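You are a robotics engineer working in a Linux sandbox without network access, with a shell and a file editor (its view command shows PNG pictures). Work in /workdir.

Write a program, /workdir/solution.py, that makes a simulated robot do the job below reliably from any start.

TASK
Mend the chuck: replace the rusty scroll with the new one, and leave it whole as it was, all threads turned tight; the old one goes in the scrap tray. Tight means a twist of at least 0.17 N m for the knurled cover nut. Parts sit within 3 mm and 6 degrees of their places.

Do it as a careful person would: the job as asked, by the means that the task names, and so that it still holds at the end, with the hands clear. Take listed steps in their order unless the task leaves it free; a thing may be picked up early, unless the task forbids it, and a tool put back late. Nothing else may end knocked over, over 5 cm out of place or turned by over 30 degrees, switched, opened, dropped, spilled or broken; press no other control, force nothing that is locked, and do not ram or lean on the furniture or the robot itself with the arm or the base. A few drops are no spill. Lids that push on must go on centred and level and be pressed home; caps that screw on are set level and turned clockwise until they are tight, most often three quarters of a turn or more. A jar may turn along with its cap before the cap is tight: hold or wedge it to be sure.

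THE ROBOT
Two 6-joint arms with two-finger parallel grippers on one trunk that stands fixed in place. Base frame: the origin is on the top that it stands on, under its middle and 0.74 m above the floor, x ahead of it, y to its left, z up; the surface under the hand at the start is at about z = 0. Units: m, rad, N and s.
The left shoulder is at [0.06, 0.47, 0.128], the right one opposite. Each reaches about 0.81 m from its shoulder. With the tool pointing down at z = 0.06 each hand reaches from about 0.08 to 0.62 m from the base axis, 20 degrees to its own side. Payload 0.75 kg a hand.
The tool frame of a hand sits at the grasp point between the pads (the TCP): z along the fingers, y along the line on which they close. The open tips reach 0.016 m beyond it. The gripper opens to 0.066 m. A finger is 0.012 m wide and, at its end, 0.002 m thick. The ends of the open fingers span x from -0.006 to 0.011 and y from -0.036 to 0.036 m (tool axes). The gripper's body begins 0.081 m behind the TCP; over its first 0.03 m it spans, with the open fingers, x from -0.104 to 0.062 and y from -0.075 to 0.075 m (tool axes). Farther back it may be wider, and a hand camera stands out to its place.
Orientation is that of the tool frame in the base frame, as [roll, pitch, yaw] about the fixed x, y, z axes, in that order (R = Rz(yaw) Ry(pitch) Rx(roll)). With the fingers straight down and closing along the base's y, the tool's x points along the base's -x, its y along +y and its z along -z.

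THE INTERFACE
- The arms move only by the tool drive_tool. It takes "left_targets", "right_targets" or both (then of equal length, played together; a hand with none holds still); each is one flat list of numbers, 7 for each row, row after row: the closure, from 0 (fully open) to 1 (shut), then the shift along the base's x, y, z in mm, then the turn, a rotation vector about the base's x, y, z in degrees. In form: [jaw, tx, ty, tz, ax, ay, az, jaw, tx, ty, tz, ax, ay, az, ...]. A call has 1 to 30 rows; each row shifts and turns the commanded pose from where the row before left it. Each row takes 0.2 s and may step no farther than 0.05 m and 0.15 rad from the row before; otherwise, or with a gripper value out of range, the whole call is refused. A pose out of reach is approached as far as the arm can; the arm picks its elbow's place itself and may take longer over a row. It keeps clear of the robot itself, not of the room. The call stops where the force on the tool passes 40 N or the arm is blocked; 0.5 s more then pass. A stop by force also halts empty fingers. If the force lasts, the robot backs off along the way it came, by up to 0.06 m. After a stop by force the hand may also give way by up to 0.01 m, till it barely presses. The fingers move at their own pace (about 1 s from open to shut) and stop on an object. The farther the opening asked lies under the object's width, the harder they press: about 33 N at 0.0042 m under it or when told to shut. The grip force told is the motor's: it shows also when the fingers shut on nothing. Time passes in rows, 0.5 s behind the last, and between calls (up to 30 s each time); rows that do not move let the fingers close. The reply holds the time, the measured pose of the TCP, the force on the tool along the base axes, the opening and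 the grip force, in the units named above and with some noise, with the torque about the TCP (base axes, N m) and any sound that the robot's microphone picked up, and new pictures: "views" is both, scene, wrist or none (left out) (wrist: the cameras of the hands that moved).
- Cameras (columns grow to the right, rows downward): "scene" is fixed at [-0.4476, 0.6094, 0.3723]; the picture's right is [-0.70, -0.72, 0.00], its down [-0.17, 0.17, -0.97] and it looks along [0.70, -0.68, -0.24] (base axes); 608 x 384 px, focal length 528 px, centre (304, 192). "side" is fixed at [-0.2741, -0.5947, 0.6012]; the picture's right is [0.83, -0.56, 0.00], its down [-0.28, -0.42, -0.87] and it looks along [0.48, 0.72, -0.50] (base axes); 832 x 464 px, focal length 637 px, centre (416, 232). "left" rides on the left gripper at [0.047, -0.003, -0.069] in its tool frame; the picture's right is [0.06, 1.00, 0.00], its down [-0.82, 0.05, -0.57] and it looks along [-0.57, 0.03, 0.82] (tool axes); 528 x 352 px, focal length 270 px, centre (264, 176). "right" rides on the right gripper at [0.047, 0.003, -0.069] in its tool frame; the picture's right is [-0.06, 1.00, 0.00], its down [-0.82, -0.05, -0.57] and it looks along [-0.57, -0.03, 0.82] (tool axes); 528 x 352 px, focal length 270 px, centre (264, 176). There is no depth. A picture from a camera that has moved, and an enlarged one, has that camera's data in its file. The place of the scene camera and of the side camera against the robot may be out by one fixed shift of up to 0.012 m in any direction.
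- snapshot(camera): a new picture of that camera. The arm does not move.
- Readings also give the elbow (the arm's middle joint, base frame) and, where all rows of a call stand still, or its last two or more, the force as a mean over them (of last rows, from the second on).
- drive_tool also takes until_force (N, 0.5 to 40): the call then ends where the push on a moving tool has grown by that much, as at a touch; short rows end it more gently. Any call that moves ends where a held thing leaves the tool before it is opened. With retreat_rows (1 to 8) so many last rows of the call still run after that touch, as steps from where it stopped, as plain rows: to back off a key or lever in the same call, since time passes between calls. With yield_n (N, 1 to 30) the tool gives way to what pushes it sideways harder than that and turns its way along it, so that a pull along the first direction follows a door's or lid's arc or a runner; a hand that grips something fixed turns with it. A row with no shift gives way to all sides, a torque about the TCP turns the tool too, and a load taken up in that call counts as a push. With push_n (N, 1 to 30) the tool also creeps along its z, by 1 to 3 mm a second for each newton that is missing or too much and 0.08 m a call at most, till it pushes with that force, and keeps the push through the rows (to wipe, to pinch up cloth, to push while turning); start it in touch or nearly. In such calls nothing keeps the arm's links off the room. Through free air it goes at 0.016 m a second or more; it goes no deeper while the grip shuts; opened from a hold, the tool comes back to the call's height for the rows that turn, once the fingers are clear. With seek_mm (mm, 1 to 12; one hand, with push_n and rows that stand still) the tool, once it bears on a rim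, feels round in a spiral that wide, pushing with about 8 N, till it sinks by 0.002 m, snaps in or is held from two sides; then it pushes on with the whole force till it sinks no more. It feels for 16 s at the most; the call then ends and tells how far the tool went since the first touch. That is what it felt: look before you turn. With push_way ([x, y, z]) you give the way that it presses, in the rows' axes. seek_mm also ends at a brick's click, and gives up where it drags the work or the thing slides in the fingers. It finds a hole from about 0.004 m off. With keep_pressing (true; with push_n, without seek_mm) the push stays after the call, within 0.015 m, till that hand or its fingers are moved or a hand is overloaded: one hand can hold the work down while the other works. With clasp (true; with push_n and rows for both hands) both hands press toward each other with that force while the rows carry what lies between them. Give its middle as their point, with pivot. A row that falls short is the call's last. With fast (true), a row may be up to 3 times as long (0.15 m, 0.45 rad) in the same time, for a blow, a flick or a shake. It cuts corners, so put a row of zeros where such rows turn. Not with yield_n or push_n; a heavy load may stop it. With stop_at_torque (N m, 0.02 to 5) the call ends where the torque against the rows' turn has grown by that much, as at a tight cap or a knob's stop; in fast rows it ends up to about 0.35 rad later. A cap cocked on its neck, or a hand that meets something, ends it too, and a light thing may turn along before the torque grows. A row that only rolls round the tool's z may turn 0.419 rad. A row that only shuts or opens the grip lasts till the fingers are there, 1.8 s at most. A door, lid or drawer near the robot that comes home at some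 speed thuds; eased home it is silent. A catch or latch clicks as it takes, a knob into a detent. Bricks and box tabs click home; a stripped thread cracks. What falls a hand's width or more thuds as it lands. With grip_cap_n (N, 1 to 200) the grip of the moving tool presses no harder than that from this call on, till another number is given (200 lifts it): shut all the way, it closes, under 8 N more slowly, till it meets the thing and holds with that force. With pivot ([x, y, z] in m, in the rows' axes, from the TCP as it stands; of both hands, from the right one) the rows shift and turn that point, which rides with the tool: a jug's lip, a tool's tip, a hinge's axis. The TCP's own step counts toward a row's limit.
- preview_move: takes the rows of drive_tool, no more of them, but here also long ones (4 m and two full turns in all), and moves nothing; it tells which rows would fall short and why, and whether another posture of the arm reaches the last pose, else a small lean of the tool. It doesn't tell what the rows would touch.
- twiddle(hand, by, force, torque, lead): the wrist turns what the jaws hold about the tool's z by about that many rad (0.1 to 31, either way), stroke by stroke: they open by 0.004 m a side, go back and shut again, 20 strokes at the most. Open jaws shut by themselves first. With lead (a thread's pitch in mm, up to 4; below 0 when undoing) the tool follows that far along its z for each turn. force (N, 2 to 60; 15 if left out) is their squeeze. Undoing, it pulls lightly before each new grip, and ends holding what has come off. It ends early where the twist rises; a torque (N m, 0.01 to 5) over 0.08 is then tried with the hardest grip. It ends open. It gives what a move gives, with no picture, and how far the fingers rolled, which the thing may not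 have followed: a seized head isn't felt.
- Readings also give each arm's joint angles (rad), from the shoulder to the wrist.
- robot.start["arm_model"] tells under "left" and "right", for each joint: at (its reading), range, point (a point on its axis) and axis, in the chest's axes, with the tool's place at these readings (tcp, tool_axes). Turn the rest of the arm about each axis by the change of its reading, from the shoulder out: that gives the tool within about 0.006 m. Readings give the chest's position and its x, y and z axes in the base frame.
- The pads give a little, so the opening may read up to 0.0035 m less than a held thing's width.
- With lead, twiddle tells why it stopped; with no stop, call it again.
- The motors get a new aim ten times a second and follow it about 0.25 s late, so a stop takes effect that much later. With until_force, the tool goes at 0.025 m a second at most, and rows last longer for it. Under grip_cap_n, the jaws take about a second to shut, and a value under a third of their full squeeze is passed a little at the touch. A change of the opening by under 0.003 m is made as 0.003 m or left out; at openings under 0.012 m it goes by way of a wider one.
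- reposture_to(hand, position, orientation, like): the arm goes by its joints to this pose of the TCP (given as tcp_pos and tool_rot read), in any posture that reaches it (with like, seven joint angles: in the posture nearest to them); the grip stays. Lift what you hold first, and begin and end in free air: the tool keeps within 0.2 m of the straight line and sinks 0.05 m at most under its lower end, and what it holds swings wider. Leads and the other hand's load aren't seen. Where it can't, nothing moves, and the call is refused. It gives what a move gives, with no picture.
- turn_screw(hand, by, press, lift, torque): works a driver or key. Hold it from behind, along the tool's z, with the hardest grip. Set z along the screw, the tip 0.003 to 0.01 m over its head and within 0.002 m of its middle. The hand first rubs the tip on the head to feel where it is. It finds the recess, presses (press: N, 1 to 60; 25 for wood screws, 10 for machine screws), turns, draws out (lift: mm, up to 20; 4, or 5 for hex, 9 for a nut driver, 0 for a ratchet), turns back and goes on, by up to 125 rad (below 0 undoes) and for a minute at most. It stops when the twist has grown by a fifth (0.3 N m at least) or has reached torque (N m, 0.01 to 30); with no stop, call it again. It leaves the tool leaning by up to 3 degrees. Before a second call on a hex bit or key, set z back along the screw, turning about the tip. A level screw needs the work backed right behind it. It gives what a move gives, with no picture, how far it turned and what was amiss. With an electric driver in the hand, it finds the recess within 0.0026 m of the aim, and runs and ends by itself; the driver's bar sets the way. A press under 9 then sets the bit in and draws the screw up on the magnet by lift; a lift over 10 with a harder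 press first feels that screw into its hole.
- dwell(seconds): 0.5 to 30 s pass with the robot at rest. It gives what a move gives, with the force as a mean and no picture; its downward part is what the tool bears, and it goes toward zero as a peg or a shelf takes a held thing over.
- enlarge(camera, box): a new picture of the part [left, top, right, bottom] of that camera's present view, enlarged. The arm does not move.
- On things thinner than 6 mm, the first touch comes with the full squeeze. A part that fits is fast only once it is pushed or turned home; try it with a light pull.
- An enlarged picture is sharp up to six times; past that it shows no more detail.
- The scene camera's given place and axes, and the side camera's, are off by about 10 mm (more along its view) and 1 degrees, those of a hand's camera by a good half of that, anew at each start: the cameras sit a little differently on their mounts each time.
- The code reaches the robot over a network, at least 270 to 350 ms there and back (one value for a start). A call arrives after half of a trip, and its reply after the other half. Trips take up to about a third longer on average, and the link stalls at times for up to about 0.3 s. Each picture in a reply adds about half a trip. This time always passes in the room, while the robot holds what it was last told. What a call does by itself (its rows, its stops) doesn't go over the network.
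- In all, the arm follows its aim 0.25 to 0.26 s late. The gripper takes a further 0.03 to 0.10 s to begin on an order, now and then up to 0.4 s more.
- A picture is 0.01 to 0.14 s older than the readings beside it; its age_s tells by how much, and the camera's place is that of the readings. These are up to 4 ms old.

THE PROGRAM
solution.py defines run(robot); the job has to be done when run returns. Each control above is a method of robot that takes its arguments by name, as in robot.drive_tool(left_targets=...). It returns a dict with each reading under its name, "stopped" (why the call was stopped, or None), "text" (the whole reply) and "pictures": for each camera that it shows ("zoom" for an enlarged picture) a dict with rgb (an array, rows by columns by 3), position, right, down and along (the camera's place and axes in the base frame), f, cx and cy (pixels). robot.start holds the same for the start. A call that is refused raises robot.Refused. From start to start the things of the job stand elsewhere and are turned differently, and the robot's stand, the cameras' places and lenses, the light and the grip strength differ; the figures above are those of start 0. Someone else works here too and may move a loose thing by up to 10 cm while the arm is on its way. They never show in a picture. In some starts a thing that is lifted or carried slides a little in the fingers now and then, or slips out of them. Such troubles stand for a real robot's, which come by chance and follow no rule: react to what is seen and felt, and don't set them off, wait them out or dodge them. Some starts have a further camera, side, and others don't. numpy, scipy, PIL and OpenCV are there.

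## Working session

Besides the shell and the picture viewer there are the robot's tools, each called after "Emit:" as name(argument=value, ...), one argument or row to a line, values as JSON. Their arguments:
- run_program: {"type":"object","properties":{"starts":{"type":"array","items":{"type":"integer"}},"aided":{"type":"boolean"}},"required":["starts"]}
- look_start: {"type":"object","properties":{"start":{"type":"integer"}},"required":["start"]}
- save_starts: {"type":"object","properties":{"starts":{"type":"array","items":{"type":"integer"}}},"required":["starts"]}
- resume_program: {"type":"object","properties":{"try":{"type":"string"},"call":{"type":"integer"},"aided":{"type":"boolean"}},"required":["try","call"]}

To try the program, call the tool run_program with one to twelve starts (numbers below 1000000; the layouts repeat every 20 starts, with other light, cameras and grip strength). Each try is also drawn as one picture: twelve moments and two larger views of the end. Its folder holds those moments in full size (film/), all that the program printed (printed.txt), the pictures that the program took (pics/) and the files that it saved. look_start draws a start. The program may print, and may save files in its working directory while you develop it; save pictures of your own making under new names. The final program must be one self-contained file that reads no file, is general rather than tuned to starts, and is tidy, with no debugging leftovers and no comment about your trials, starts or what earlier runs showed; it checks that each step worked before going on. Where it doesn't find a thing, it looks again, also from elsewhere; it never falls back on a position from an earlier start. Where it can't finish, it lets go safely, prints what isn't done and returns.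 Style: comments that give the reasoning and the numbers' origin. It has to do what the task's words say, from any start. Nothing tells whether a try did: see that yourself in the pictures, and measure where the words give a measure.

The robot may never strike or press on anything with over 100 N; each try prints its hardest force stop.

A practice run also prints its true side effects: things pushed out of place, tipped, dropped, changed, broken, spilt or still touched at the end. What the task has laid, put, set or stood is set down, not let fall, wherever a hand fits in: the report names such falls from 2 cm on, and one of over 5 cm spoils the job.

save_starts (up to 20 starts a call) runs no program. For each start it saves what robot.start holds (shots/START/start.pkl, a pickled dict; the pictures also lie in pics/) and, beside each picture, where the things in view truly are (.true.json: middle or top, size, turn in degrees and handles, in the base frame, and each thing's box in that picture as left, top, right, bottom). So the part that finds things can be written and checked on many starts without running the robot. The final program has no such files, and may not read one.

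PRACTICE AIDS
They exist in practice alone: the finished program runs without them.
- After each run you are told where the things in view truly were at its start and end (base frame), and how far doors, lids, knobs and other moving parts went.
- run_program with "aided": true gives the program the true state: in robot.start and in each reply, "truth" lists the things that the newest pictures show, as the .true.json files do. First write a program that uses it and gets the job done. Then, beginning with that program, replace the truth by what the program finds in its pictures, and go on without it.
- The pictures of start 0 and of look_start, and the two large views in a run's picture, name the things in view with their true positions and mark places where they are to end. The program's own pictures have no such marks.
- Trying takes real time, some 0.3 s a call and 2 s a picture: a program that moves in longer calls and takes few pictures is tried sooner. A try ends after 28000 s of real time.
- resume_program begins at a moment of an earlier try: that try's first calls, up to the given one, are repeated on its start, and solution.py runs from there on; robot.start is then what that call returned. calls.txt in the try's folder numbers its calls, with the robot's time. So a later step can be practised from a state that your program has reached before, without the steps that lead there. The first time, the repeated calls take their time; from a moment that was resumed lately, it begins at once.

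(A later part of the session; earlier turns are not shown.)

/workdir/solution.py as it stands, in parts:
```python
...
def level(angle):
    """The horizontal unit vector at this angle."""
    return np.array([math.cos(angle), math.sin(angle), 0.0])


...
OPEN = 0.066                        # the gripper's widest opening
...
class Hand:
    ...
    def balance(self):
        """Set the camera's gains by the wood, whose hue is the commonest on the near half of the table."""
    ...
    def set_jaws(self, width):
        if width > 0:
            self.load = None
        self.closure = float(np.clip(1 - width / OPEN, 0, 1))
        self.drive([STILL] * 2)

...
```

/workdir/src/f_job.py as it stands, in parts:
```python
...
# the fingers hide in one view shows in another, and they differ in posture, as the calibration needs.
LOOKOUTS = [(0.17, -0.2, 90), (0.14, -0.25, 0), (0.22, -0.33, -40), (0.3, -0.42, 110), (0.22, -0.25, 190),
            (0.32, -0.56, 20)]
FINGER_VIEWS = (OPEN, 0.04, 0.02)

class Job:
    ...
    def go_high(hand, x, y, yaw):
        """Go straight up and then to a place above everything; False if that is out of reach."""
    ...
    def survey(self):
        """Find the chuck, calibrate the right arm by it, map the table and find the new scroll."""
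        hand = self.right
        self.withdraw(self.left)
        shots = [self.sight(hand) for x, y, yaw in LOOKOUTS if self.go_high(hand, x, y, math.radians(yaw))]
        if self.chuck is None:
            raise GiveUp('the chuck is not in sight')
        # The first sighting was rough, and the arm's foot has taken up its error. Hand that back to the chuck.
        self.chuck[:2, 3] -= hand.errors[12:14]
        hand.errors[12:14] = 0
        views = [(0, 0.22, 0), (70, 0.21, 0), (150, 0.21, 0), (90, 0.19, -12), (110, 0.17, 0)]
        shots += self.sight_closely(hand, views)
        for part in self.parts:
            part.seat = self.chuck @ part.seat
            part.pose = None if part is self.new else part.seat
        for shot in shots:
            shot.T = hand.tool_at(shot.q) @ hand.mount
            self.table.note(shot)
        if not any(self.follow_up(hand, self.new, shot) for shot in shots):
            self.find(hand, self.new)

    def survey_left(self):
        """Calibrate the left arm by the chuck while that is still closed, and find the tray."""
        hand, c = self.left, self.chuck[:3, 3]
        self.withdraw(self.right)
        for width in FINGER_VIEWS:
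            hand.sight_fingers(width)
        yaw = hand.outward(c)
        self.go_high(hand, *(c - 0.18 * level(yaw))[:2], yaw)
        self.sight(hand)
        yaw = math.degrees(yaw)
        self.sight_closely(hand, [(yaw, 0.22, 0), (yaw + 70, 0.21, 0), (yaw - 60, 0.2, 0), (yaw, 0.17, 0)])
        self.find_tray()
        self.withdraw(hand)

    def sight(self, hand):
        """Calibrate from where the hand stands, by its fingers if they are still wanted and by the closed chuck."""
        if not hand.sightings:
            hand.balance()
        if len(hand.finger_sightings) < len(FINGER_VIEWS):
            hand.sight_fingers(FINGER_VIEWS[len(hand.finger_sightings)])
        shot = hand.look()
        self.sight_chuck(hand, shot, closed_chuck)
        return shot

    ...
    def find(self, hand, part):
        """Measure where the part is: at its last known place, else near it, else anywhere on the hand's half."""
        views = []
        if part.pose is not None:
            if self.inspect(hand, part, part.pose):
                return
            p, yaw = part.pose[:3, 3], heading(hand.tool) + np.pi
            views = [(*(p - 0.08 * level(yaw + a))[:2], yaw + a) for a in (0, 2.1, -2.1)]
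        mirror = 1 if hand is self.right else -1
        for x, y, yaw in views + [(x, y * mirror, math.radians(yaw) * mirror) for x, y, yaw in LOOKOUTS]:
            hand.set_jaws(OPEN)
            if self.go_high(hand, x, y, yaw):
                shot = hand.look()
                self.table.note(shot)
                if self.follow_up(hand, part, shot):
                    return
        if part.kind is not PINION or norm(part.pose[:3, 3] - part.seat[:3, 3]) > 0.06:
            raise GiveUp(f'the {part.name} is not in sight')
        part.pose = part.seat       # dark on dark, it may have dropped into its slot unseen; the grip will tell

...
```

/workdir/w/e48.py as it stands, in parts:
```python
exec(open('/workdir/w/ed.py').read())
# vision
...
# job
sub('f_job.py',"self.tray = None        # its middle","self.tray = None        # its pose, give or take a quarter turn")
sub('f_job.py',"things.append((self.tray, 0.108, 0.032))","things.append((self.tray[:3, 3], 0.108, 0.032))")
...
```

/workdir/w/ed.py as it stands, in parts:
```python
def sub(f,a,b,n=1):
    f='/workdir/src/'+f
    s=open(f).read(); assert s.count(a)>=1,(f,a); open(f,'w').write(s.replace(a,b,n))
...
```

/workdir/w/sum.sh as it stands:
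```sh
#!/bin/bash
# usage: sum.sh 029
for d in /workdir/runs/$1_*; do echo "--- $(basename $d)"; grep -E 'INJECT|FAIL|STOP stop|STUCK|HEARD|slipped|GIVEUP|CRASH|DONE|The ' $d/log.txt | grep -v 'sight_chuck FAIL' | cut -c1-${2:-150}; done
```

Emit:
run_program(
  starts=[540,556,557,544,547,546,552,555,401,201,565,575],
  aided=true,
)

```text
start 540: the program ran to its end; ended at 1083 s after 639 calls; force stops 0; side effects: none; picture: runs/051_start540/film.png
truly, at the start (base frame, m): new scroll middle [0.262, -0.243, 0.016], turned 164.0 degrees; green back cover middle [0.17, 0.0, 0.1], turned -90.0 degrees; bevel pinion middle [0.226, 0.0, 0.077], turned 89.0 degrees; bevel pinion middle [0.142, 0.049, 0.077], turned -150.0 degrees; bevel pinion middle [0.142, -0.049, 0.077], turned 151.0 degrees; knurled cover nut middle [0.198, -0.048, 0.1], turned -90.0 degrees; knurled cover nut middle [0.198, 0.048, 0.1], turned -90.0 degrees; knurled cover nut middle [0.114, 0.0, 0.1], turned -90.0 degrees; scrap top [0.2, 0.28, 0.004], turned -90.0 degrees; leaflet middle [0.44, -0.061, 0.133], turned -91.0 degrees; scrap tray middle [0.2, 0.28, 0.016], turned -90.0 degrees
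truly, at the end (base frame, m): new scroll middle [0.262, -0.243, 0.016], turned 164.0 degrees; green back cover middle [0.049, -0.237, 0.012], turned -76.0 degrees; bevel pinion middle [0.033, -0.141, 0.009], turned -100.0 degrees; bevel pinion middle [0.198, -0.329, 0.009], turned -151.0 degrees; bevel pinion middle [0.278, -0.352, 0.009], turned 83.0 degrees; knurled cover nut middle [0.231, -0.138, 0.008], turned -5.0 degrees; knurled cover nut middle [0.297, -0.099, 0.008], turned -129.0 degrees; knurled cover nut middle [0.099, -0.133, 0.008], turned -25.0 degrees; rusty scroll middle [0.2, 0.29, 0.02], turned -67.0 degrees; scrap top [0.2, 0.288, 0.004], turned -89.0 degrees; scrap tray middle [0.2, 0.288, 0.016], turned -89.0 degrees; box of nitrile gloves middle [0.53, 0.48, 0.033], turned -85.0 degrees; lid middle [0.55, -0.56, 0.153], turned -90.0 degrees; penetrating oil can middle [0.55, -0.56, 0.081], turned -90.0 degrees; leaflet middle [0.44, -0.061, 0.133], turned -91.0 degrees
The rusty scroll slipped out of the fingers; looking for it.
DONE 700s real, 30 cpu

start 556: the program ran to its end; ended at 1149 s after 667 calls; force stops 0; side effects: none; picture: runs/051_start556/film.png
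truly, at the start (base frame, m): new scroll middle [0.223, -0.261, 0.016], turned -87.0 degrees; green back cover middle [0.17, -0.05, 0.1], turned -90.0 degrees; bevel pinion middle [0.226, -0.05, 0.077], turned 89.0 degrees; bevel pinion middle [0.142, -0.001, 0.077], turned -150.0 degrees; bevel pinion middle [0.142, -0.099, 0.077], turned 151.0 degrees; knurled cover nut middle [0.198, -0.098, 0.1], turned -90.0 degrees; knurled cover nut middle [0.198, -0.002, 0.1], turned -90.0 degrees; knurled cover nut middle [0.115, -0.05, 0.1], turned -90.0 degrees; scrap top [0.2, 0.23, 0.004], turned -90.0 degrees; leaflet middle [0.439, -0.027, 0.133], turned -102.0 degrees; scrap tray middle [0.2, 0.23, 0.016], turned -90.0 degrees
truly, at the end (base frame, m): new scroll middle [0.223, -0.261, 0.016], turned -87.0 degrees; green back cover middle [0.063, -0.243, 0.012], turned -89.0 degrees; bevel pinion middle [0.31, -0.322, 0.009], turned 69.0 degrees; bevel pinion middle [0.249, -0.377, 0.009], turned -166.0 degrees; bevel pinion middle [0.327, -0.401, 0.009], turned 65.0 degrees; knurled cover nut middle [0.255, -0.177, 0.008], turned -12.0 degrees; knurled cover nut middle [0.158, -0.202, 0.008], turned -5.0 degrees; knurled cover nut middle [0.046, -0.139, 0.008], turned 80.0 degrees; rusty scroll middle [0.201, 0.231, 0.02], turned -173.0 degrees; scrap top [0.2, 0.235, 0.004], turned -89.0 degrees; scrap tray middle [0.2, 0.235, 0.016], turned -89.0 degrees; box of nitrile gloves middle [0.53, 0.43, 0.033], turned -85.0 degrees; lid middle [0.55, -0.61, 0.153], turned -90.0 degrees; penetrating oil can middle [0.55, -0.61, 0.081], turned -90.0 degrees; leaflet middle [0.439, -0.027, 0.133], turned -102.0 degrees
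The rusty scroll slipped out of the fingers; looking for it.
DONE 736s real, 33 cpu

start 557: the program ran to its end; ended at 1225 s after 714 calls; force stops 0; side effects: none; picture: runs/051_start557/film.png
truly, at the start (base frame, m): new scroll middle [0.094, -0.259, 0.016], turned 82.0 degrees; green back cover middle [0.17, -0.1, 0.1], turned -90.0 degrees; bevel pinion middle [0.226, -0.1, 0.077], turned 89.0 degrees; bevel pinion middle [0.142, -0.051, 0.077], turned -150.0 degrees; bevel pinion middle [0.142, -0.149, 0.077], turned 151.0 degrees; knurled cover nut middle [0.198, -0.148, 0.1], turned -90.0 degrees; knurled cover nut middle [0.198, -0.052, 0.1], turned -90.0 degrees; knurled cover nut middle [0.115, -0.1, 0.1], turned -90.0 degrees; scrap top [0.2, 0.18, 0.004], turned -90.0 degrees; leaflet middle [0.447, -0.114, 0.133], turned -93.0 degrees; box of nitrile gloves middle [0.53, 0.38, 0.033], turned -85.0 degrees; scrap tray middle [0.2, 0.18, 0.016], turned -90.0 degrees
truly, at the end (base frame, m): new scroll middle [0.094, -0.259, 0.016], turned 82.0 degrees; green back cover middle [0.225, -0.366, 0.012], turned -109.0 degrees; bevel pinion middle [0.326, -0.4, 0.009], turned 49.0 degrees; bevel pinion middle [0.269, -0.461, 0.009], turned -35.0 degrees; bevel pinion middle [0.358, -0.481, 0.009], turned 50.0 degrees; knurled cover nut middle [0.244, -0.231, 0.008], turned -13.0 degrees; knurled cover nut middle [0.308, -0.165, 0.008], turned 56.0 degrees; knurled cover nut middle [0.027, -0.155, 0.008], turned -100.0 degrees; rusty scroll middle [0.205, 0.185, 0.02], turned -161.0 degrees; scrap top [0.203, 0.187, 0.004], turned -91.0 degrees; scrap tray middle [0.203, 0.187, 0.016], turned -91.0 degrees; leaflet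 middle [0.447, -0.114, 0.133], turned -93.0 degrees; box of nitrile gloves middle [0.53, 0.38, 0.033], turned -85.0 degrees; lid middle [0.55, -0.66, 0.153], turned -90.0 degrees
The second nut slipped out of the fingers; looking for it.
The rusty scroll slipped out of the fingers; looking for it.
DONE 781s real, 35 cpu

start 544: the program ran to its end; ended at 1170 s after 657 calls; force stops 0; side effects: none; picture: runs/051_start544/film.png
truly, at the start (base frame, m): new scroll middle [0.233, -0.188, 0.016], turned 141.0 degrees; green back cover middle [0.17, -0.05, 0.1], turned -90.0 degrees; bevel pinion middle [0.226, -0.05, 0.077], turned 89.0 degrees; bevel pinion middle [0.142, -0.001, 0.077], turned -150.0 degrees; bevel pinion middle [0.142, -0.099, 0.077], turned 151.0 degrees; knurled cover nut middle [0.198, -0.098, 0.1], turned -90.0 degrees; knurled cover nut middle [0.198, -0.002, 0.1], turned -90.0 degrees; knurled cover nut middle [0.114, -0.05, 0.1], turned -90.0 degrees; scrap top [0.2, 0.23, 0.004], turned -90.0 degrees; leaflet middle [0.459, -0.068, 0.133], turned -80.0 degrees; scrap tray middle [0.2, 0.23, 0.016], turned -90.0 degrees
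truly, at the end (base frame, m): new scroll middle [0.233, -0.188, 0.016], turned 141.0 degrees; green back cover middle [0.048, -0.242, 0.012], turned -85.0 degrees; bevel pinion middle [0.335, -0.216, 0.009], turned 22.0 degrees; bevel pinion middle [0.168, -0.274, 0.009], turned -130.0 degrees; bevel pinion middle [0.255, -0.295, 0.009], turned 93.0 degrees; knurled cover nut middle [0.142, -0.204, 0.008], turned 6.0 degrees; knurled cover nut middle [0.31, -0.113, 0.008], turned 59.0 degrees; knurled cover nut middle [0.049, -0.139, 0.008], turned 84.0 degrees; rusty scroll middle [0.206, 0.229, 0.02], turned -68.0 degrees; scrap top [0.203, 0.232, 0.004], turned -90.0 degrees; scrap tray middle [0.203, 0.232, 0.016], turned -90.0 degrees; box of nitrile gloves middle [0.53, 0.43, 0.033], turned -85.0 degrees; lid middle [0.55, -0.61, 0.153], turned -90.0 degrees; leaflet middle [0.459, -0.068, 0.133], turned -80.0 degrees; penetrating oil can middle [0.55, -0.61, 0.081], turned -90.0 degrees
The rusty scroll slipped out of the fingers; looking for it.
DONE 742s real, 32 cpu

start 547: the program ran to its end; ended at 1113 s after 657 calls; force stops 0; side effects: none; picture: runs/051_start547/film.png
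truly, at the start (base frame, m): new scroll middle [0.143, -0.202, 0.016], turned 15.0 degrees; green back cover middle [0.17, 0.0, 0.1], turned -90.0 degrees; bevel pinion middle [0.226, 0.0, 0.077], turned 89.0 degrees; bevel pinion middle [0.142, 0.049, 0.077], turned -150.0 degrees; bevel pinion middle [0.142, -0.049, 0.077], turned 151.0 degrees; knurled cover nut middle [0.198, -0.048, 0.1], turned -90.0 degrees; knurled cover nut middle [0.198, 0.048, 0.1], turned -90.0 degrees; knurled cover nut middle [0.114, 0.0, 0.1], turned -90.0 degrees; scrap top [0.2, 0.28, 0.004], turned -90.0 degrees; leaflet middle [0.42, -0.051, 0.133], turned -93.0 degrees; scrap tray middle [0.2, 0.28, 0.016], turned -90.0 degrees; box of nitrile gloves middle [0.53, 0.48, 0.033], turned -85.0 degrees
truly, at the end (base frame, m): new scroll middle [0.143, -0.202, 0.016], turned 15.0 degrees; green back cover middle [0.238, -0.305, 0.012], turned -136.0 degrees; bevel pinion middle [0.035, -0.207, 0.009], turned 131.0 degrees; bevel pinion middle [0.341, -0.361, 0.009], turned -88.0 degrees; bevel pinion middle [0.272, -0.421, 0.009], turned 63.0 degrees; knurled cover nut middle [0.234, -0.191, 0.008], turned -12.0 degrees; knurled cover nut middle [0.253, -0.138, 0.008], turned -9.0 degrees; knurled cover nut middle [0.044, -0.141, 0.008], turned -48.0 degrees; rusty scroll middle [0.204, 0.292, 0.02], turned -68.0 degrees; scrap top [0.204, 0.288, 0.004], turned -90.0 degrees; scrap tray middle [0.204, 0.288, 0.016], turned -90.0 degrees; lid middle [0.55, -0.56, 0.153], turned -90.0 degrees; box of nitrile gloves middle [0.53, 0.48, 0.033], turned -85.0 degrees; penetrating oil can middle [0.55, -0.56, 0.081], turned -90.0 degrees; leaflet middle [0.42, -0.051, 0.133], turned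 -93.0 degrees
The rusty scroll slipped out of the fingers; looking for it.
DONE 709s real, 30 cpu

start 546: the program ran to its end; ended at 1092 s after 651 calls; force stops 0; side effects: none; picture: runs/051_start546/film.png
truly, at the start (base frame, m): new scroll middle [0.197, -0.258, 0.016], turned -77.0 degrees; green back cover middle [0.17, -0.05, 0.1], turned -90.0 degrees; bevel pinion middle [0.226, -0.05, 0.077], turned 89.0 degrees; bevel pinion middle [0.142, -0.001, 0.077], turned -150.0 degrees; bevel pinion middle [0.142, -0.099, 0.077], turned 151.0 degrees; knurled cover nut middle [0.198, -0.098, 0.1], turned -90.0 degrees; knurled cover nut middle [0.198, -0.002, 0.1], turned -90.0 degrees; knurled cover nut middle [0.114, -0.05, 0.1], turned -90.0 degrees; scrap top [0.2, 0.23, 0.004], turned -90.0 degrees; leaflet middle [0.457, -0.157, 0.133], turned -109.0 degrees; scrap tray middle [0.2, 0.23, 0.016], turned -90.0 degrees
truly, at the end (base frame, m): new scroll middle [0.197, -0.258, 0.016], turned -77.0 degrees; green back cover middle [0.059, -0.254, 0.012], turned -59.0 degrees; bevel pinion middle [0.249, -0.348, 0.009], turned 141.0 degrees; bevel pinion middle [0.287, -0.421, 0.009], turned -125.0 degrees; bevel pinion middle [0.272, -0.512, 0.009], turned 39.0 degrees; knurled cover nut middle [0.245, -0.181, 0.008], turned -180.0 degrees; knurled cover nut middle [0.296, -0.143, 0.008], turned -129.0 degrees; knurled cover nut middle [0.054, -0.152, 0.008], turned 86.0 degrees; rusty scroll middle [0.2, 0.243, 0.02], turned -74.0 degrees; scrap top [0.201, 0.239, 0.004], turned -90.0 degrees; scrap tray middle [0.201, 0.239, 0.016], turned -90.0 degrees; box of nitrile gloves middle [0.53, 0.43, 0.033], turned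 -85.0 degrees; leaflet middle [0.457, -0.157, 0.133], turned -109.0 degrees
The rusty scroll slipped out of the fingers; looking for it.
DONE 711s real, 31 cpu

start 552: the program ran to its end; ended at 1138 s after 657 calls; force stops 0; side effects: none; picture: runs/051_start552/film.png
truly, at the start (base frame, m): new scroll middle [0.16, -0.34, 0.016], turned 170.0 degrees; green back cover middle [0.12, -0.1, 0.1], turned -90.0 degrees; bevel pinion middle [0.176, -0.1, 0.077], turned 89.0 degrees; bevel pinion middle [0.092, -0.051, 0.077], turned -150.0 degrees; bevel pinion middle [0.092, -0.149, 0.077], turned 151.0 degrees; knurled cover nut middle [0.148, -0.148, 0.1], turned -90.0 degrees; knurled cover nut middle [0.148, -0.052, 0.1], turned -90.0 degrees; knurled cover nut middle [0.065, -0.1, 0.1], turned -90.0 degrees; scrap top [0.15, 0.18, 0.004], turned -90.0 degrees; box of nitrile gloves middle [0.48, 0.38, 0.033], turned -85.0 degrees; leaflet middle [0.351, -0.187, 0.133], turned -95.0 degrees; lid middle [0.5, -0.66, 0.153], turned -90.0 degrees
truly, at the end (base frame, m): new scroll middle [0.16, -0.34, 0.016], turned 170.0 degrees; green back cover middle [0.24, -0.493, 0.012], turned 117.0 degrees; bevel pinion middle [-0.011, -0.197, 0.009], turned 170.0 degrees; bevel pinion middle [0.352, -0.545, 0.009], turned 124.0 degrees; bevel pinion middle [0.01, -0.288, 0.009], turned 98.0 degrees; knurled cover nut middle [0.114, -0.25, 0.008], turned -21.0 degrees; knurled cover nut middle [0.169, -0.243, 0.008], turned 63.0 degrees; knurled cover nut middle [0.044, -0.231, 0.008], turned -75.0 degrees; rusty scroll middle [0.153, 0.184, 0.02], turned -124.0 degrees; scrap top [0.152, 0.185, 0.004], turned -89.0 degrees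; leaflet middle [0.351, -0.187, 0.133], turned -95.0 degrees; box of nitrile gloves middle [0.48, 0.38, 0.033], turned -85.0 degrees; scrap tray middle [0.152, 0.185, 0.016], turned -89.0 degrees
The rusty scroll slipped out of the fingers; looking for it.
DONE 755s real, 41 cpu

start 555: the program ran to its end; ended at 1088 s after 652 calls; force stops 0; side effects: none; picture: runs/051_start555/film.png
truly, at the start (base frame, m): new scroll middle [0.244, -0.27, 0.016], turned 144.0 degrees; green back cover middle [0.17, -0.1, 0.1], turned -90.0 degrees; bevel pinion middle [0.226, -0.1, 0.077], turned 89.0 degrees; bevel pinion middle [0.142, -0.051, 0.077], turned -150.0 degrees; bevel pinion middle [0.142, -0.149, 0.077], turned 151.0 degrees; knurled cover nut middle [0.198, -0.148, 0.1], turned -90.0 degrees; knurled cover nut middle [0.198, -0.052, 0.1], turned -90.0 degrees; knurled cover nut middle [0.114, -0.1, 0.1], turned -90.0 degrees; scrap top [0.2, 0.18, 0.004], turned -90.0 degrees; leaflet middle [0.434, -0.15, 0.133], turned -89.0 degrees; box of nitrile gloves middle [0.53, 0.38, 0.033], turned -85.0 degrees; scrap tray middle [0.2, 0.18, 0.016], turned -90.0 degrees
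truly, at the end (base frame, m): new scroll middle [0.244, -0.27, 0.016], turned 144.0 degrees; green back cover middle [0.268, -0.415, 0.012], turned -135.0 degrees; bevel pinion middle [0.374, -0.476, 0.009], turned -134.0 degrees; bevel pinion middle [0.341, -0.561, 0.009], turned -66.0 degrees; bevel pinion middle [0.482, -0.495, 0.009], turned 75.0 degrees; knurled cover nut middle [0.3, -0.181, 0.008], turned 62.0 degrees; knurled cover nut middle [0.05, -0.19, 0.008], turned 128.0 degrees; knurled cover nut middle [0.096, -0.231, 0.008], turned -24.0 degrees; rusty scroll middle [0.202, 0.19, 0.02], turned -76.0 degrees; scrap top [0.203, 0.189, 0.004], turned -88.0 degrees; scrap tray middle [0.203, 0.189, 0.016], turned -88.0 degrees; leaflet middle [0.434, -0.15, 0.133], turned -89.0 degrees; box of nitrile gloves middle [0.53, 0.38, 0.033], turned -85.0 degrees; lid middle [0.55, -0.66, 0.153], turned -90.0 degrees
The rusty scroll slipped out of the fingers; looking for it.
DONE 707s real, 33 cpu

start 401: the program ran to its end; ended at 1174 s after 675 calls; force stops 0; side effects: sc scrap was pushed out of place; picture: runs/051_start401/film.png
truly, at the start (base frame, m): new scroll middle [0.202, -0.231, 0.016], turned -36.0 degrees; green back cover middle [0.17, 0.0, 0.1], turned -90.0 degrees; bevel pinion middle [0.226, 0.0, 0.077], turned 89.0 degrees; bevel pinion middle [0.142, 0.049, 0.077], turned -150.0 degrees; bevel pinion middle [0.142, -0.049, 0.077], turned 151.0 degrees; knurled cover nut middle [0.198, -0.048, 0.1], turned -90.0 degrees; knurled cover nut middle [0.198, 0.048, 0.1], turned -90.0 degrees; knurled cover nut middle [0.114, 0.0, 0.1], turned -90.0 degrees; scrap top [0.2, 0.28, 0.004], turned -90.0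 degrees; leaflet middle [0.476, 0.022, 0.133], turned -77.0 degrees; scrap tray middle [0.2, 0.28, 0.016], turned -90.0 degrees
truly, at the end (base frame, m): new scroll middle [0.202, -0.231, 0.016], turned -36.0 degrees; green back cover middle [0.05, -0.221, 0.012], turned -86.0 degrees; bevel pinion middle [0.299, -0.168, 0.009], turned -115.0 degrees; bevel pinion middle [0.315, -0.249, 0.009], turned -180.0 degrees; bevel pinion middle [0.257, -0.322, 0.009], turned 85.0 degrees; knurled cover nut middle [0.234, -0.135, 0.008], turned -5.0 degrees; knurled cover nut middle [0.324, -0.104, 0.008], turned -64.0 degrees; knurled cover nut middle [0.09, -0.127, 0.008], turned 105.0 degrees; rusty scroll middle [0.197, 0.287, 0.02], turned -36.0 degrees; scrap top [0.198, 0.285, 0.004], turned -179.0 degrees; scrap tray middle [0.198, 0.285, 0.016], turned -179.0 degrees; lid middle [0.55, -0.56, 0.153], turned -90.0 degrees; box of nitrile gloves middle [0.53, 0.48, 0.033], turned -85.0 degrees; penetrating oil can middle [0.55, -0.56, 0.081], turned -90.0 degrees
The first nut slipped out of the fingers; looking for it.
The rusty scroll slipped out of the fingers; looking for it.
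DONE 762s real, 52 cpu

start 201: the program ran to its end; ended at 1146 s after 692 calls; force stops 0; side effects: none; picture: runs/051_start201/film.png
truly, at the start (base frame, m): new scroll middle [0.203, -0.231, 0.016], turned -36.0 degrees; green back cover middle [0.17, 0.0, 0.1], turned -90.0 degrees; bevel pinion middle [0.226, 0.0, 0.077], turned 89.0 degrees; bevel pinion middle [0.142, 0.049, 0.077], turned -150.0 degrees; bevel pinion middle [0.142, -0.049, 0.077], turned 151.0 degrees; knurled cover nut middle [0.198, -0.048, 0.1], turned -90.0 degrees; knurled cover nut middle [0.198, 0.048, 0.1], turned -90.0 degrees; knurled cover nut middle [0.114, 0.0, 0.1], turned -90.0 degrees; scrap top [0.2, 0.28, 0.004], turned -90.0 degrees; leaflet middle [0.476, 0.022, 0.133], turned -77.0 degrees; scrap tray middle [0.2, 0.28, 0.016], turned -90.0 degrees; box of nitrile gloves middle [0.53, 0.48, 0.033], turned -85.0 degrees
truly, at the end (base frame, m): new scroll middle [0.215, -0.313, 0.016], turned -39.0 degrees; green back cover middle [0.038, -0.216, 0.012], turned -83.0 degrees; bevel pinion middle [0.35, -0.133, 0.009], turned 27.0 degrees; bevel pinion middle [0.312, -0.211, 0.009], turned -176.0 degrees; bevel pinion middle [0.292, -0.293, 0.009], turned 87.0 degrees; knurled cover nut middle [0.246, -0.132, 0.008], turned -6.0 degrees; knurled cover nut middle [0.297, -0.089, 0.008], turned -130.0 degrees; knurled cover nut middle [0.102, -0.136, 0.008], turned -28.0 degrees; rusty scroll middle [0.195, 0.279, 0.02], turned -69.0 degrees; scrap top [0.196, 0.283, 0.004], turned -91.0 degrees; scrap tray middle [0.196, 0.283, 0.016], turned -91.0 degrees; lid middle [0.55, -0.56, 0.153], turned -90.0 degrees; box of nitrile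 gloves middle [0.53, 0.48, 0.033], turned -85.0 degrees; penetrating oil can middle [0.55, -0.56, 0.081], turned -90.0 degrees
The rusty scroll slipped out of the fingers; looking for it.
DONE 734s real, 34 cpu

start 565: the program ran to its end; ended at 1210 s after 719 calls; force stops 0; side effects: none; picture: runs/051_start565/film.png
truly, at the start (base frame, m): new scroll middle [0.256, -0.43, 0.016], turned -180.0 degrees; green back cover middle [0.17, -0.1, 0.1], turned -90.0 degrees; bevel pinion middle [0.226, -0.1, 0.077], turned 89.0 degrees; bevel pinion middle [0.142, -0.051, 0.077], turned -150.0 degrees; bevel pinion middle [0.142, -0.149, 0.077], turned 151.0 degrees; knurled cover nut middle [0.198, -0.148, 0.1], turned -90.0 degrees; knurled cover nut middle [0.198, -0.052, 0.1], turned -90.0 degrees; knurled cover nut middle [0.114, -0.1, 0.1], turned -90.0 degrees; scrap top [0.2, 0.18, 0.004], turned -90.0 degrees; box of nitrile gloves middle [0.53, 0.38, 0.033], turned -85.0 degrees; leaflet middle [0.449, -0.125, 0.133], turned -87.0 degrees; lid middle [0.55, -0.66, 0.153], turned -90.0 degrees; scrap tray middle [0.2, 0.18, 0.016], turned -90.0 degrees
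truly, at the end (base frame, m): new scroll middle [0.256, -0.43, 0.016], turned -180.0 degrees; green back cover middle [0.396, -0.458, 0.012], turned -176.0 degrees; bevel pinion middle [0.196, -0.267, 0.009], turned 97.0 degrees; bevel pinion middle [0.066, -0.229, 0.009], turned -133.0 degrees; bevel pinion middle [0.274, -0.301, 0.009], turned 88.0 degrees; knurled cover nut middle [0.249, -0.228, 0.008], turned -14.0 degrees; knurled cover nut middle [0.313, -0.154, 0.008], turned 55.0 degrees; knurled cover nut middle [0.033, -0.159, 0.008], turned 13.0 degrees; rusty scroll middle [0.198, 0.192, 0.02], turned -73.0 degrees; scrap top [0.201, 0.189, 0.004], turned -90.0 degrees; scrap tray middle [0.201, 0.189, 0.016], turned -90.0 degrees; leaflet middle [0.449, -0.125, 0.133], turned -87.0 degrees; box of nitrile gloves middle [0.53, 0.38, 0.033], turned -85.0 degrees; lid middle [0.55, -0.66, 0.153], turned -90.0 degrees
The cover slipped out of the fingers; looking for it.
The rusty scroll slipped out of the fingers; looking for it.
The rusty scroll slipped out of the fingers; looking for it.
DONE 761s real, 37 cpu

start 575: the program ran to its end; ended at 1172 s after 689 calls; force stops 0; side effects: none; picture: runs/051_start575/film.png
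truly, at the start (base frame, m): new scroll middle [0.244, -0.27, 0.016], turned 144.0 degrees; green back cover middle [0.17, -0.1, 0.1], turned -90.0 degrees; bevel pinion middle [0.226, -0.1, 0.077], turned 89.0 degrees; bevel pinion middle [0.142, -0.051, 0.077], turned -150.0 degrees; bevel pinion middle [0.142, -0.149, 0.077], turned 151.0 degrees; knurled cover nut middle [0.198, -0.148, 0.1], turned -90.0 degrees; knurled cover nut middle [0.198, -0.052, 0.1], turned -90.0 degrees; knurled cover nut middle [0.115, -0.1, 0.1], turned -90.0 degrees; scrap top [0.2, 0.18, 0.004], turned -90.0 degrees; leaflet middle [0.434, -0.15, 0.133], turned -89.0 degrees; box of nitrile gloves middle [0.53, 0.38, 0.033], turned -85.0 degrees; scrap tray middle [0.2, 0.18, 0.016], turned -90.0 degrees
truly, at the end (base frame, m): new scroll middle [0.244, -0.27, 0.016], turned 144.0 degrees; green back cover middle [0.268, -0.414, 0.012], turned -135.0 degrees; bevel pinion middle [0.082, -0.241, 0.009], turned 121.0 degrees; bevel pinion middle [0.371, -0.481, 0.009], turned -111.0 degrees; bevel pinion middle [0.311, -0.545, 0.009], turned 32.0 degrees; knurled cover nut middle [0.153, -0.25, 0.008], turned -24.0 degrees; knurled cover nut middle [0.299, -0.182, 0.008], turned 56.0 degrees; knurled cover nut middle [0.043, -0.182, 0.008], turned 20.0 degrees; rusty scroll middle [0.205, 0.187, 0.02], turned -80.0 degrees; scrap top [0.205, 0.185, 0.004], turned -91.0 degrees; scrap tray middle [0.205, 0.185, 0.016], turned -91.0 degrees; leaflet middle [0.434, -0.15, 0.133], turned -89.0 degrees; box of nitrile gloves middle [0.53, 0.38, 0.033], turned -85.0 degrees; lid middle [0.55, -0.66, 0.153], turned -90.0 degrees
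The rusty scroll slipped out of the fingers; looking for it.
DONE 747s real, 32 cpu
```

```bash
cd /workdir && w/sum.sh 051 120 | grep -v -E "DONE|INJECT|rusty scroll slipped" ; grep -E "RETURN|SHOVE|find_tray" runs/051_start401/log.txt | cut -c1-110; grep -h balance runs/051_*/log.txt | awk '{print $4,$5,$6,$7,$8}' | tr '\n' ';'
```

```text
--- 051_start201
  986 #600   inspect rusty scroll FAIL pic38 s0.39/133 [173.3 83.2 0.0 y5 t0.0] true [171  17 109] y-88 t11 d
--- 051_start401
  305 #158   HEARD thud
  305 #158   STOP stopped in row 13 (right hand): the held thing left the tool; the commanded pose is now the measured o
  305 #158  The first nut slipped out of the fingers; looking for it.
  314 #163   inspect first nut FAIL pic21 s0.52/27 [252.2 -21.2 0.0 y-79 t0.0] true [198 -48 100] y-90 t0 d
 1026 #592   inspect rusty scroll FAIL pic42 s0.15/136 [182.9 104.2 0.0 y6 t0.0]  d
--- 051_start540
  942 #556   inspect rusty scroll FAIL pic38 s0.19/131 [172.5 117.3 0.0 y8 t0.0] true [167  38 111] y-88 t10 d
--- 051_start544
 1018 #575   inspect rusty scroll FAIL pic38 s0.17/161 [188.0 44.9 0.0 y4 t0.0] true [166 -20 111] y-86 t11 d
--- 051_start546
  948 #564   inspect rusty scroll FAIL pic38 s0.52/164 [158.9 36.0 0.0 y4 t0.0] true [176 -38 109] y-86 t11 d
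--- 051_start547
  971 #574   inspect rusty scroll FAIL pic38 s0.21/155 [162.5 96.8 0.0 y6 t0.0] true [171  21 110] y-87 t11 d
--- 051_start552
  989 #570   inspect rusty scroll FAIL pic38 s0.41/157 [108.9 9.2 0.0 y3 t0.0] true [94 30 16] y-137 t180 d
--- 051_start555
  943 #564   inspect rusty scroll FAIL pic38 s0.24/170 [164.6 -1.5 0.0 y4 t0.0] true [173 -72 111] y-87 t11 d
--- 051_start556
  960 #559   inspect rusty scroll FAIL pic40 s0.31/85 [188.6 58.6 0.0 y5 t0.0] true [185 128  16] y147 t180 d
--- 051_start557
  493 #261  The second nut slipped out of the fingers; looking for it.
  534 #290   holds_down FAIL [-0.4 -1.   9.6] [-0.3  0.1 -4.2]
 1022 #589   inspect rusty scroll FAIL pic40 s0.39/163 [189.4 -19.8 0.0 y2 t0.0] true [169 -85 109] y-91 t11 d
--- 051_start565
  727 #420   STOP stopped in row 8 (right hand): the held thing left the tool; the commanded pose is now the measured on
  727 #420  The cover slipped out of the fingers; looking for it.
  737 #425   inspect cover FAIL pic27 s0.40/120 [215.2 -174.3 0.0 y-14 t0.0] true [ 249 -228    8] y-14 t0 d
 1060 #636   inspect rusty scroll FAIL pic44 s0.45/165 [181.4 -22.7 0.0 y2 t0.0] true [171 -82 109] y-84 t11 d
--- 051_start575
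  968 #565   inspect rusty scroll FAIL pic38 s0.42/165 [163.9 -16.6 0.0 y3 t0.0] true [168 -88 108] y-89 t11 d
  130 #60  find_tray [196.0 276.0 0.0 y0 t0.0] true [200 280  16] y-90 t0
  968 #558  find_tray [196.0 276.0 0.0 y1 t0.0] true [200 280  16] y-90 t0
 1015 #588  find_tray [196.0 288.0 0.0 y-5 t0.0] true [198 290  16] y-96 t0
 1080 #629  RETURN to [196.0 276.0 0.0 y1 t0.0]
 1085 #631  find_tray [196.0 288.0 0.0 y-5 t0.0] true [198 290  16] y-96 t0
 1085 #631  SHOVE to [290.3 310.3 0.0 y41 t0.0]
 1087 #633  find_tray [196.0 288.0 0.0 y-5 t0.0] true [198 290  16] y-96 t0
 1125 #652  find_tray [288.0 308.0 0.0 y41 t0.0] true [286 313  16] y-140 t0
 1125 #652  RETURN to [196.0 276.0 0.0 y1 t0.0]
 1128 #654  find_tray [288.0 308.0 0.0 y41 t0.0] true [286 313  16] y-140 t0
 1165 #672  find_tray [196.0 280.0 0.0 y1 t0.0] true [198 285  16] y-179 t0
right [1.64 1.66 1.64] ;left [0.93 0.91 0.9 ];right [0.83 0.98 1.08] ;left [0.86 0.86 0.84] ;right [0.93 1.13 1.28] ;left [0.88 0.91 0.92] ;right [1.16 1.14 1.15] ;left [0.81 0.82 0.82] ;right [1.1 1.15 1.21] ;left [1.01 1.05 1.09] ;right [1.09 1.1 1.06] ;left [0.96 0.94 0.88] ;right [1.07 1.1 1.14] ;left [1.08 1.07 1.07] ;right [1.32 1.29 1.31] ;left [0.82 0.79 0.74] ;right [1.07 0.93 0.84] ;left [1.02 0.99 0.91] ;right [0.99 1.06 1.08] ;left [0.9 0.91 0.89] ;right [0.93 0.97 0.99] ;left [0.92 0.93 0.97] ;right [0.98 1.02 1.06] ;left [0.94 0.94 0.95] ;
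```

```bash
cd /workdir && cat > /tmp/e.py <<'E'
exec(open('/workdir/w/ed.py').read())
sub('f_job.py','''        if not hand.sightings:
            hand.balance()
''','')
sub('f_job.py','''LOOKOUTS = [(0.17, -0.2, 90), (0.14, -0.25, 0), (0.22, -0.33, -40), (0.3, -0.42, 110), (0.22, -0.25, 190),
            (0.32, -0.56, 20)]
''','''LOOKOUTS = np.array([(0.17, -0.2, 90), (0.14, -0.25, 0), (0.22, -0.33, -40), (0.3, -0.42, 110), (0.22, -0.25, 190),
                     (0.32, -0.56, 20)]) * (1, 1, np.pi / 180)
''')
sub('f_job.py','''        shots = [self.sight(hand) for x, y, yaw in LOOKOUTS if self.go_high(hand, x, y, math.radians(yaw))]
''','''        self.go_high(hand, *LOOKOUTS[0])
        hand.balance()
        shots = [self.sight(hand) for place in LOOKOUTS if self.go_high(hand, *place)]
''')
sub('f_job.py','''        self.go_high(hand, *(c - 0.18 * level(yaw))[:2], yaw)
        self.sight(hand)
''','''        self.go_high(hand, *(c - 0.18 * level(yaw))[:2], yaw)
        hand.balance()
        self.sight(hand)
''')
sub('f_job.py','''        for x, y, yaw in views + [(x, y * mirror, math.radians(yaw) * mirror) for x, y, yaw in LOOKOUTS]:
            hand.set_jaws(OPEN)
            if self.go_high(hand, x, y, yaw):
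''','''        for place in [*views, *LOOKOUTS * (1, mirror, mirror)]:
            hand.set_jaws(OPEN)
            if self.go_high(hand, *place):
''')
E
python3 /tmp/e.py; cat src/[a-f]_*.py > solution.py; python3 w/lint.py solution.py; awk 'length>120' solution.py; wc -l solution.py; cp solution.py solution_052.py; rm -rf src_052; cp -r src src_052
```

```text
unused globals {'run'}
unused members {'__init__'}
unknown attrs {('table', 'mean')}
unused locals toppled_scroll_outline {'eye'}
unused locals nut_outline {'eye'}
unused locals grasps {'self'}
long [] 1779
1778 solution.py
```

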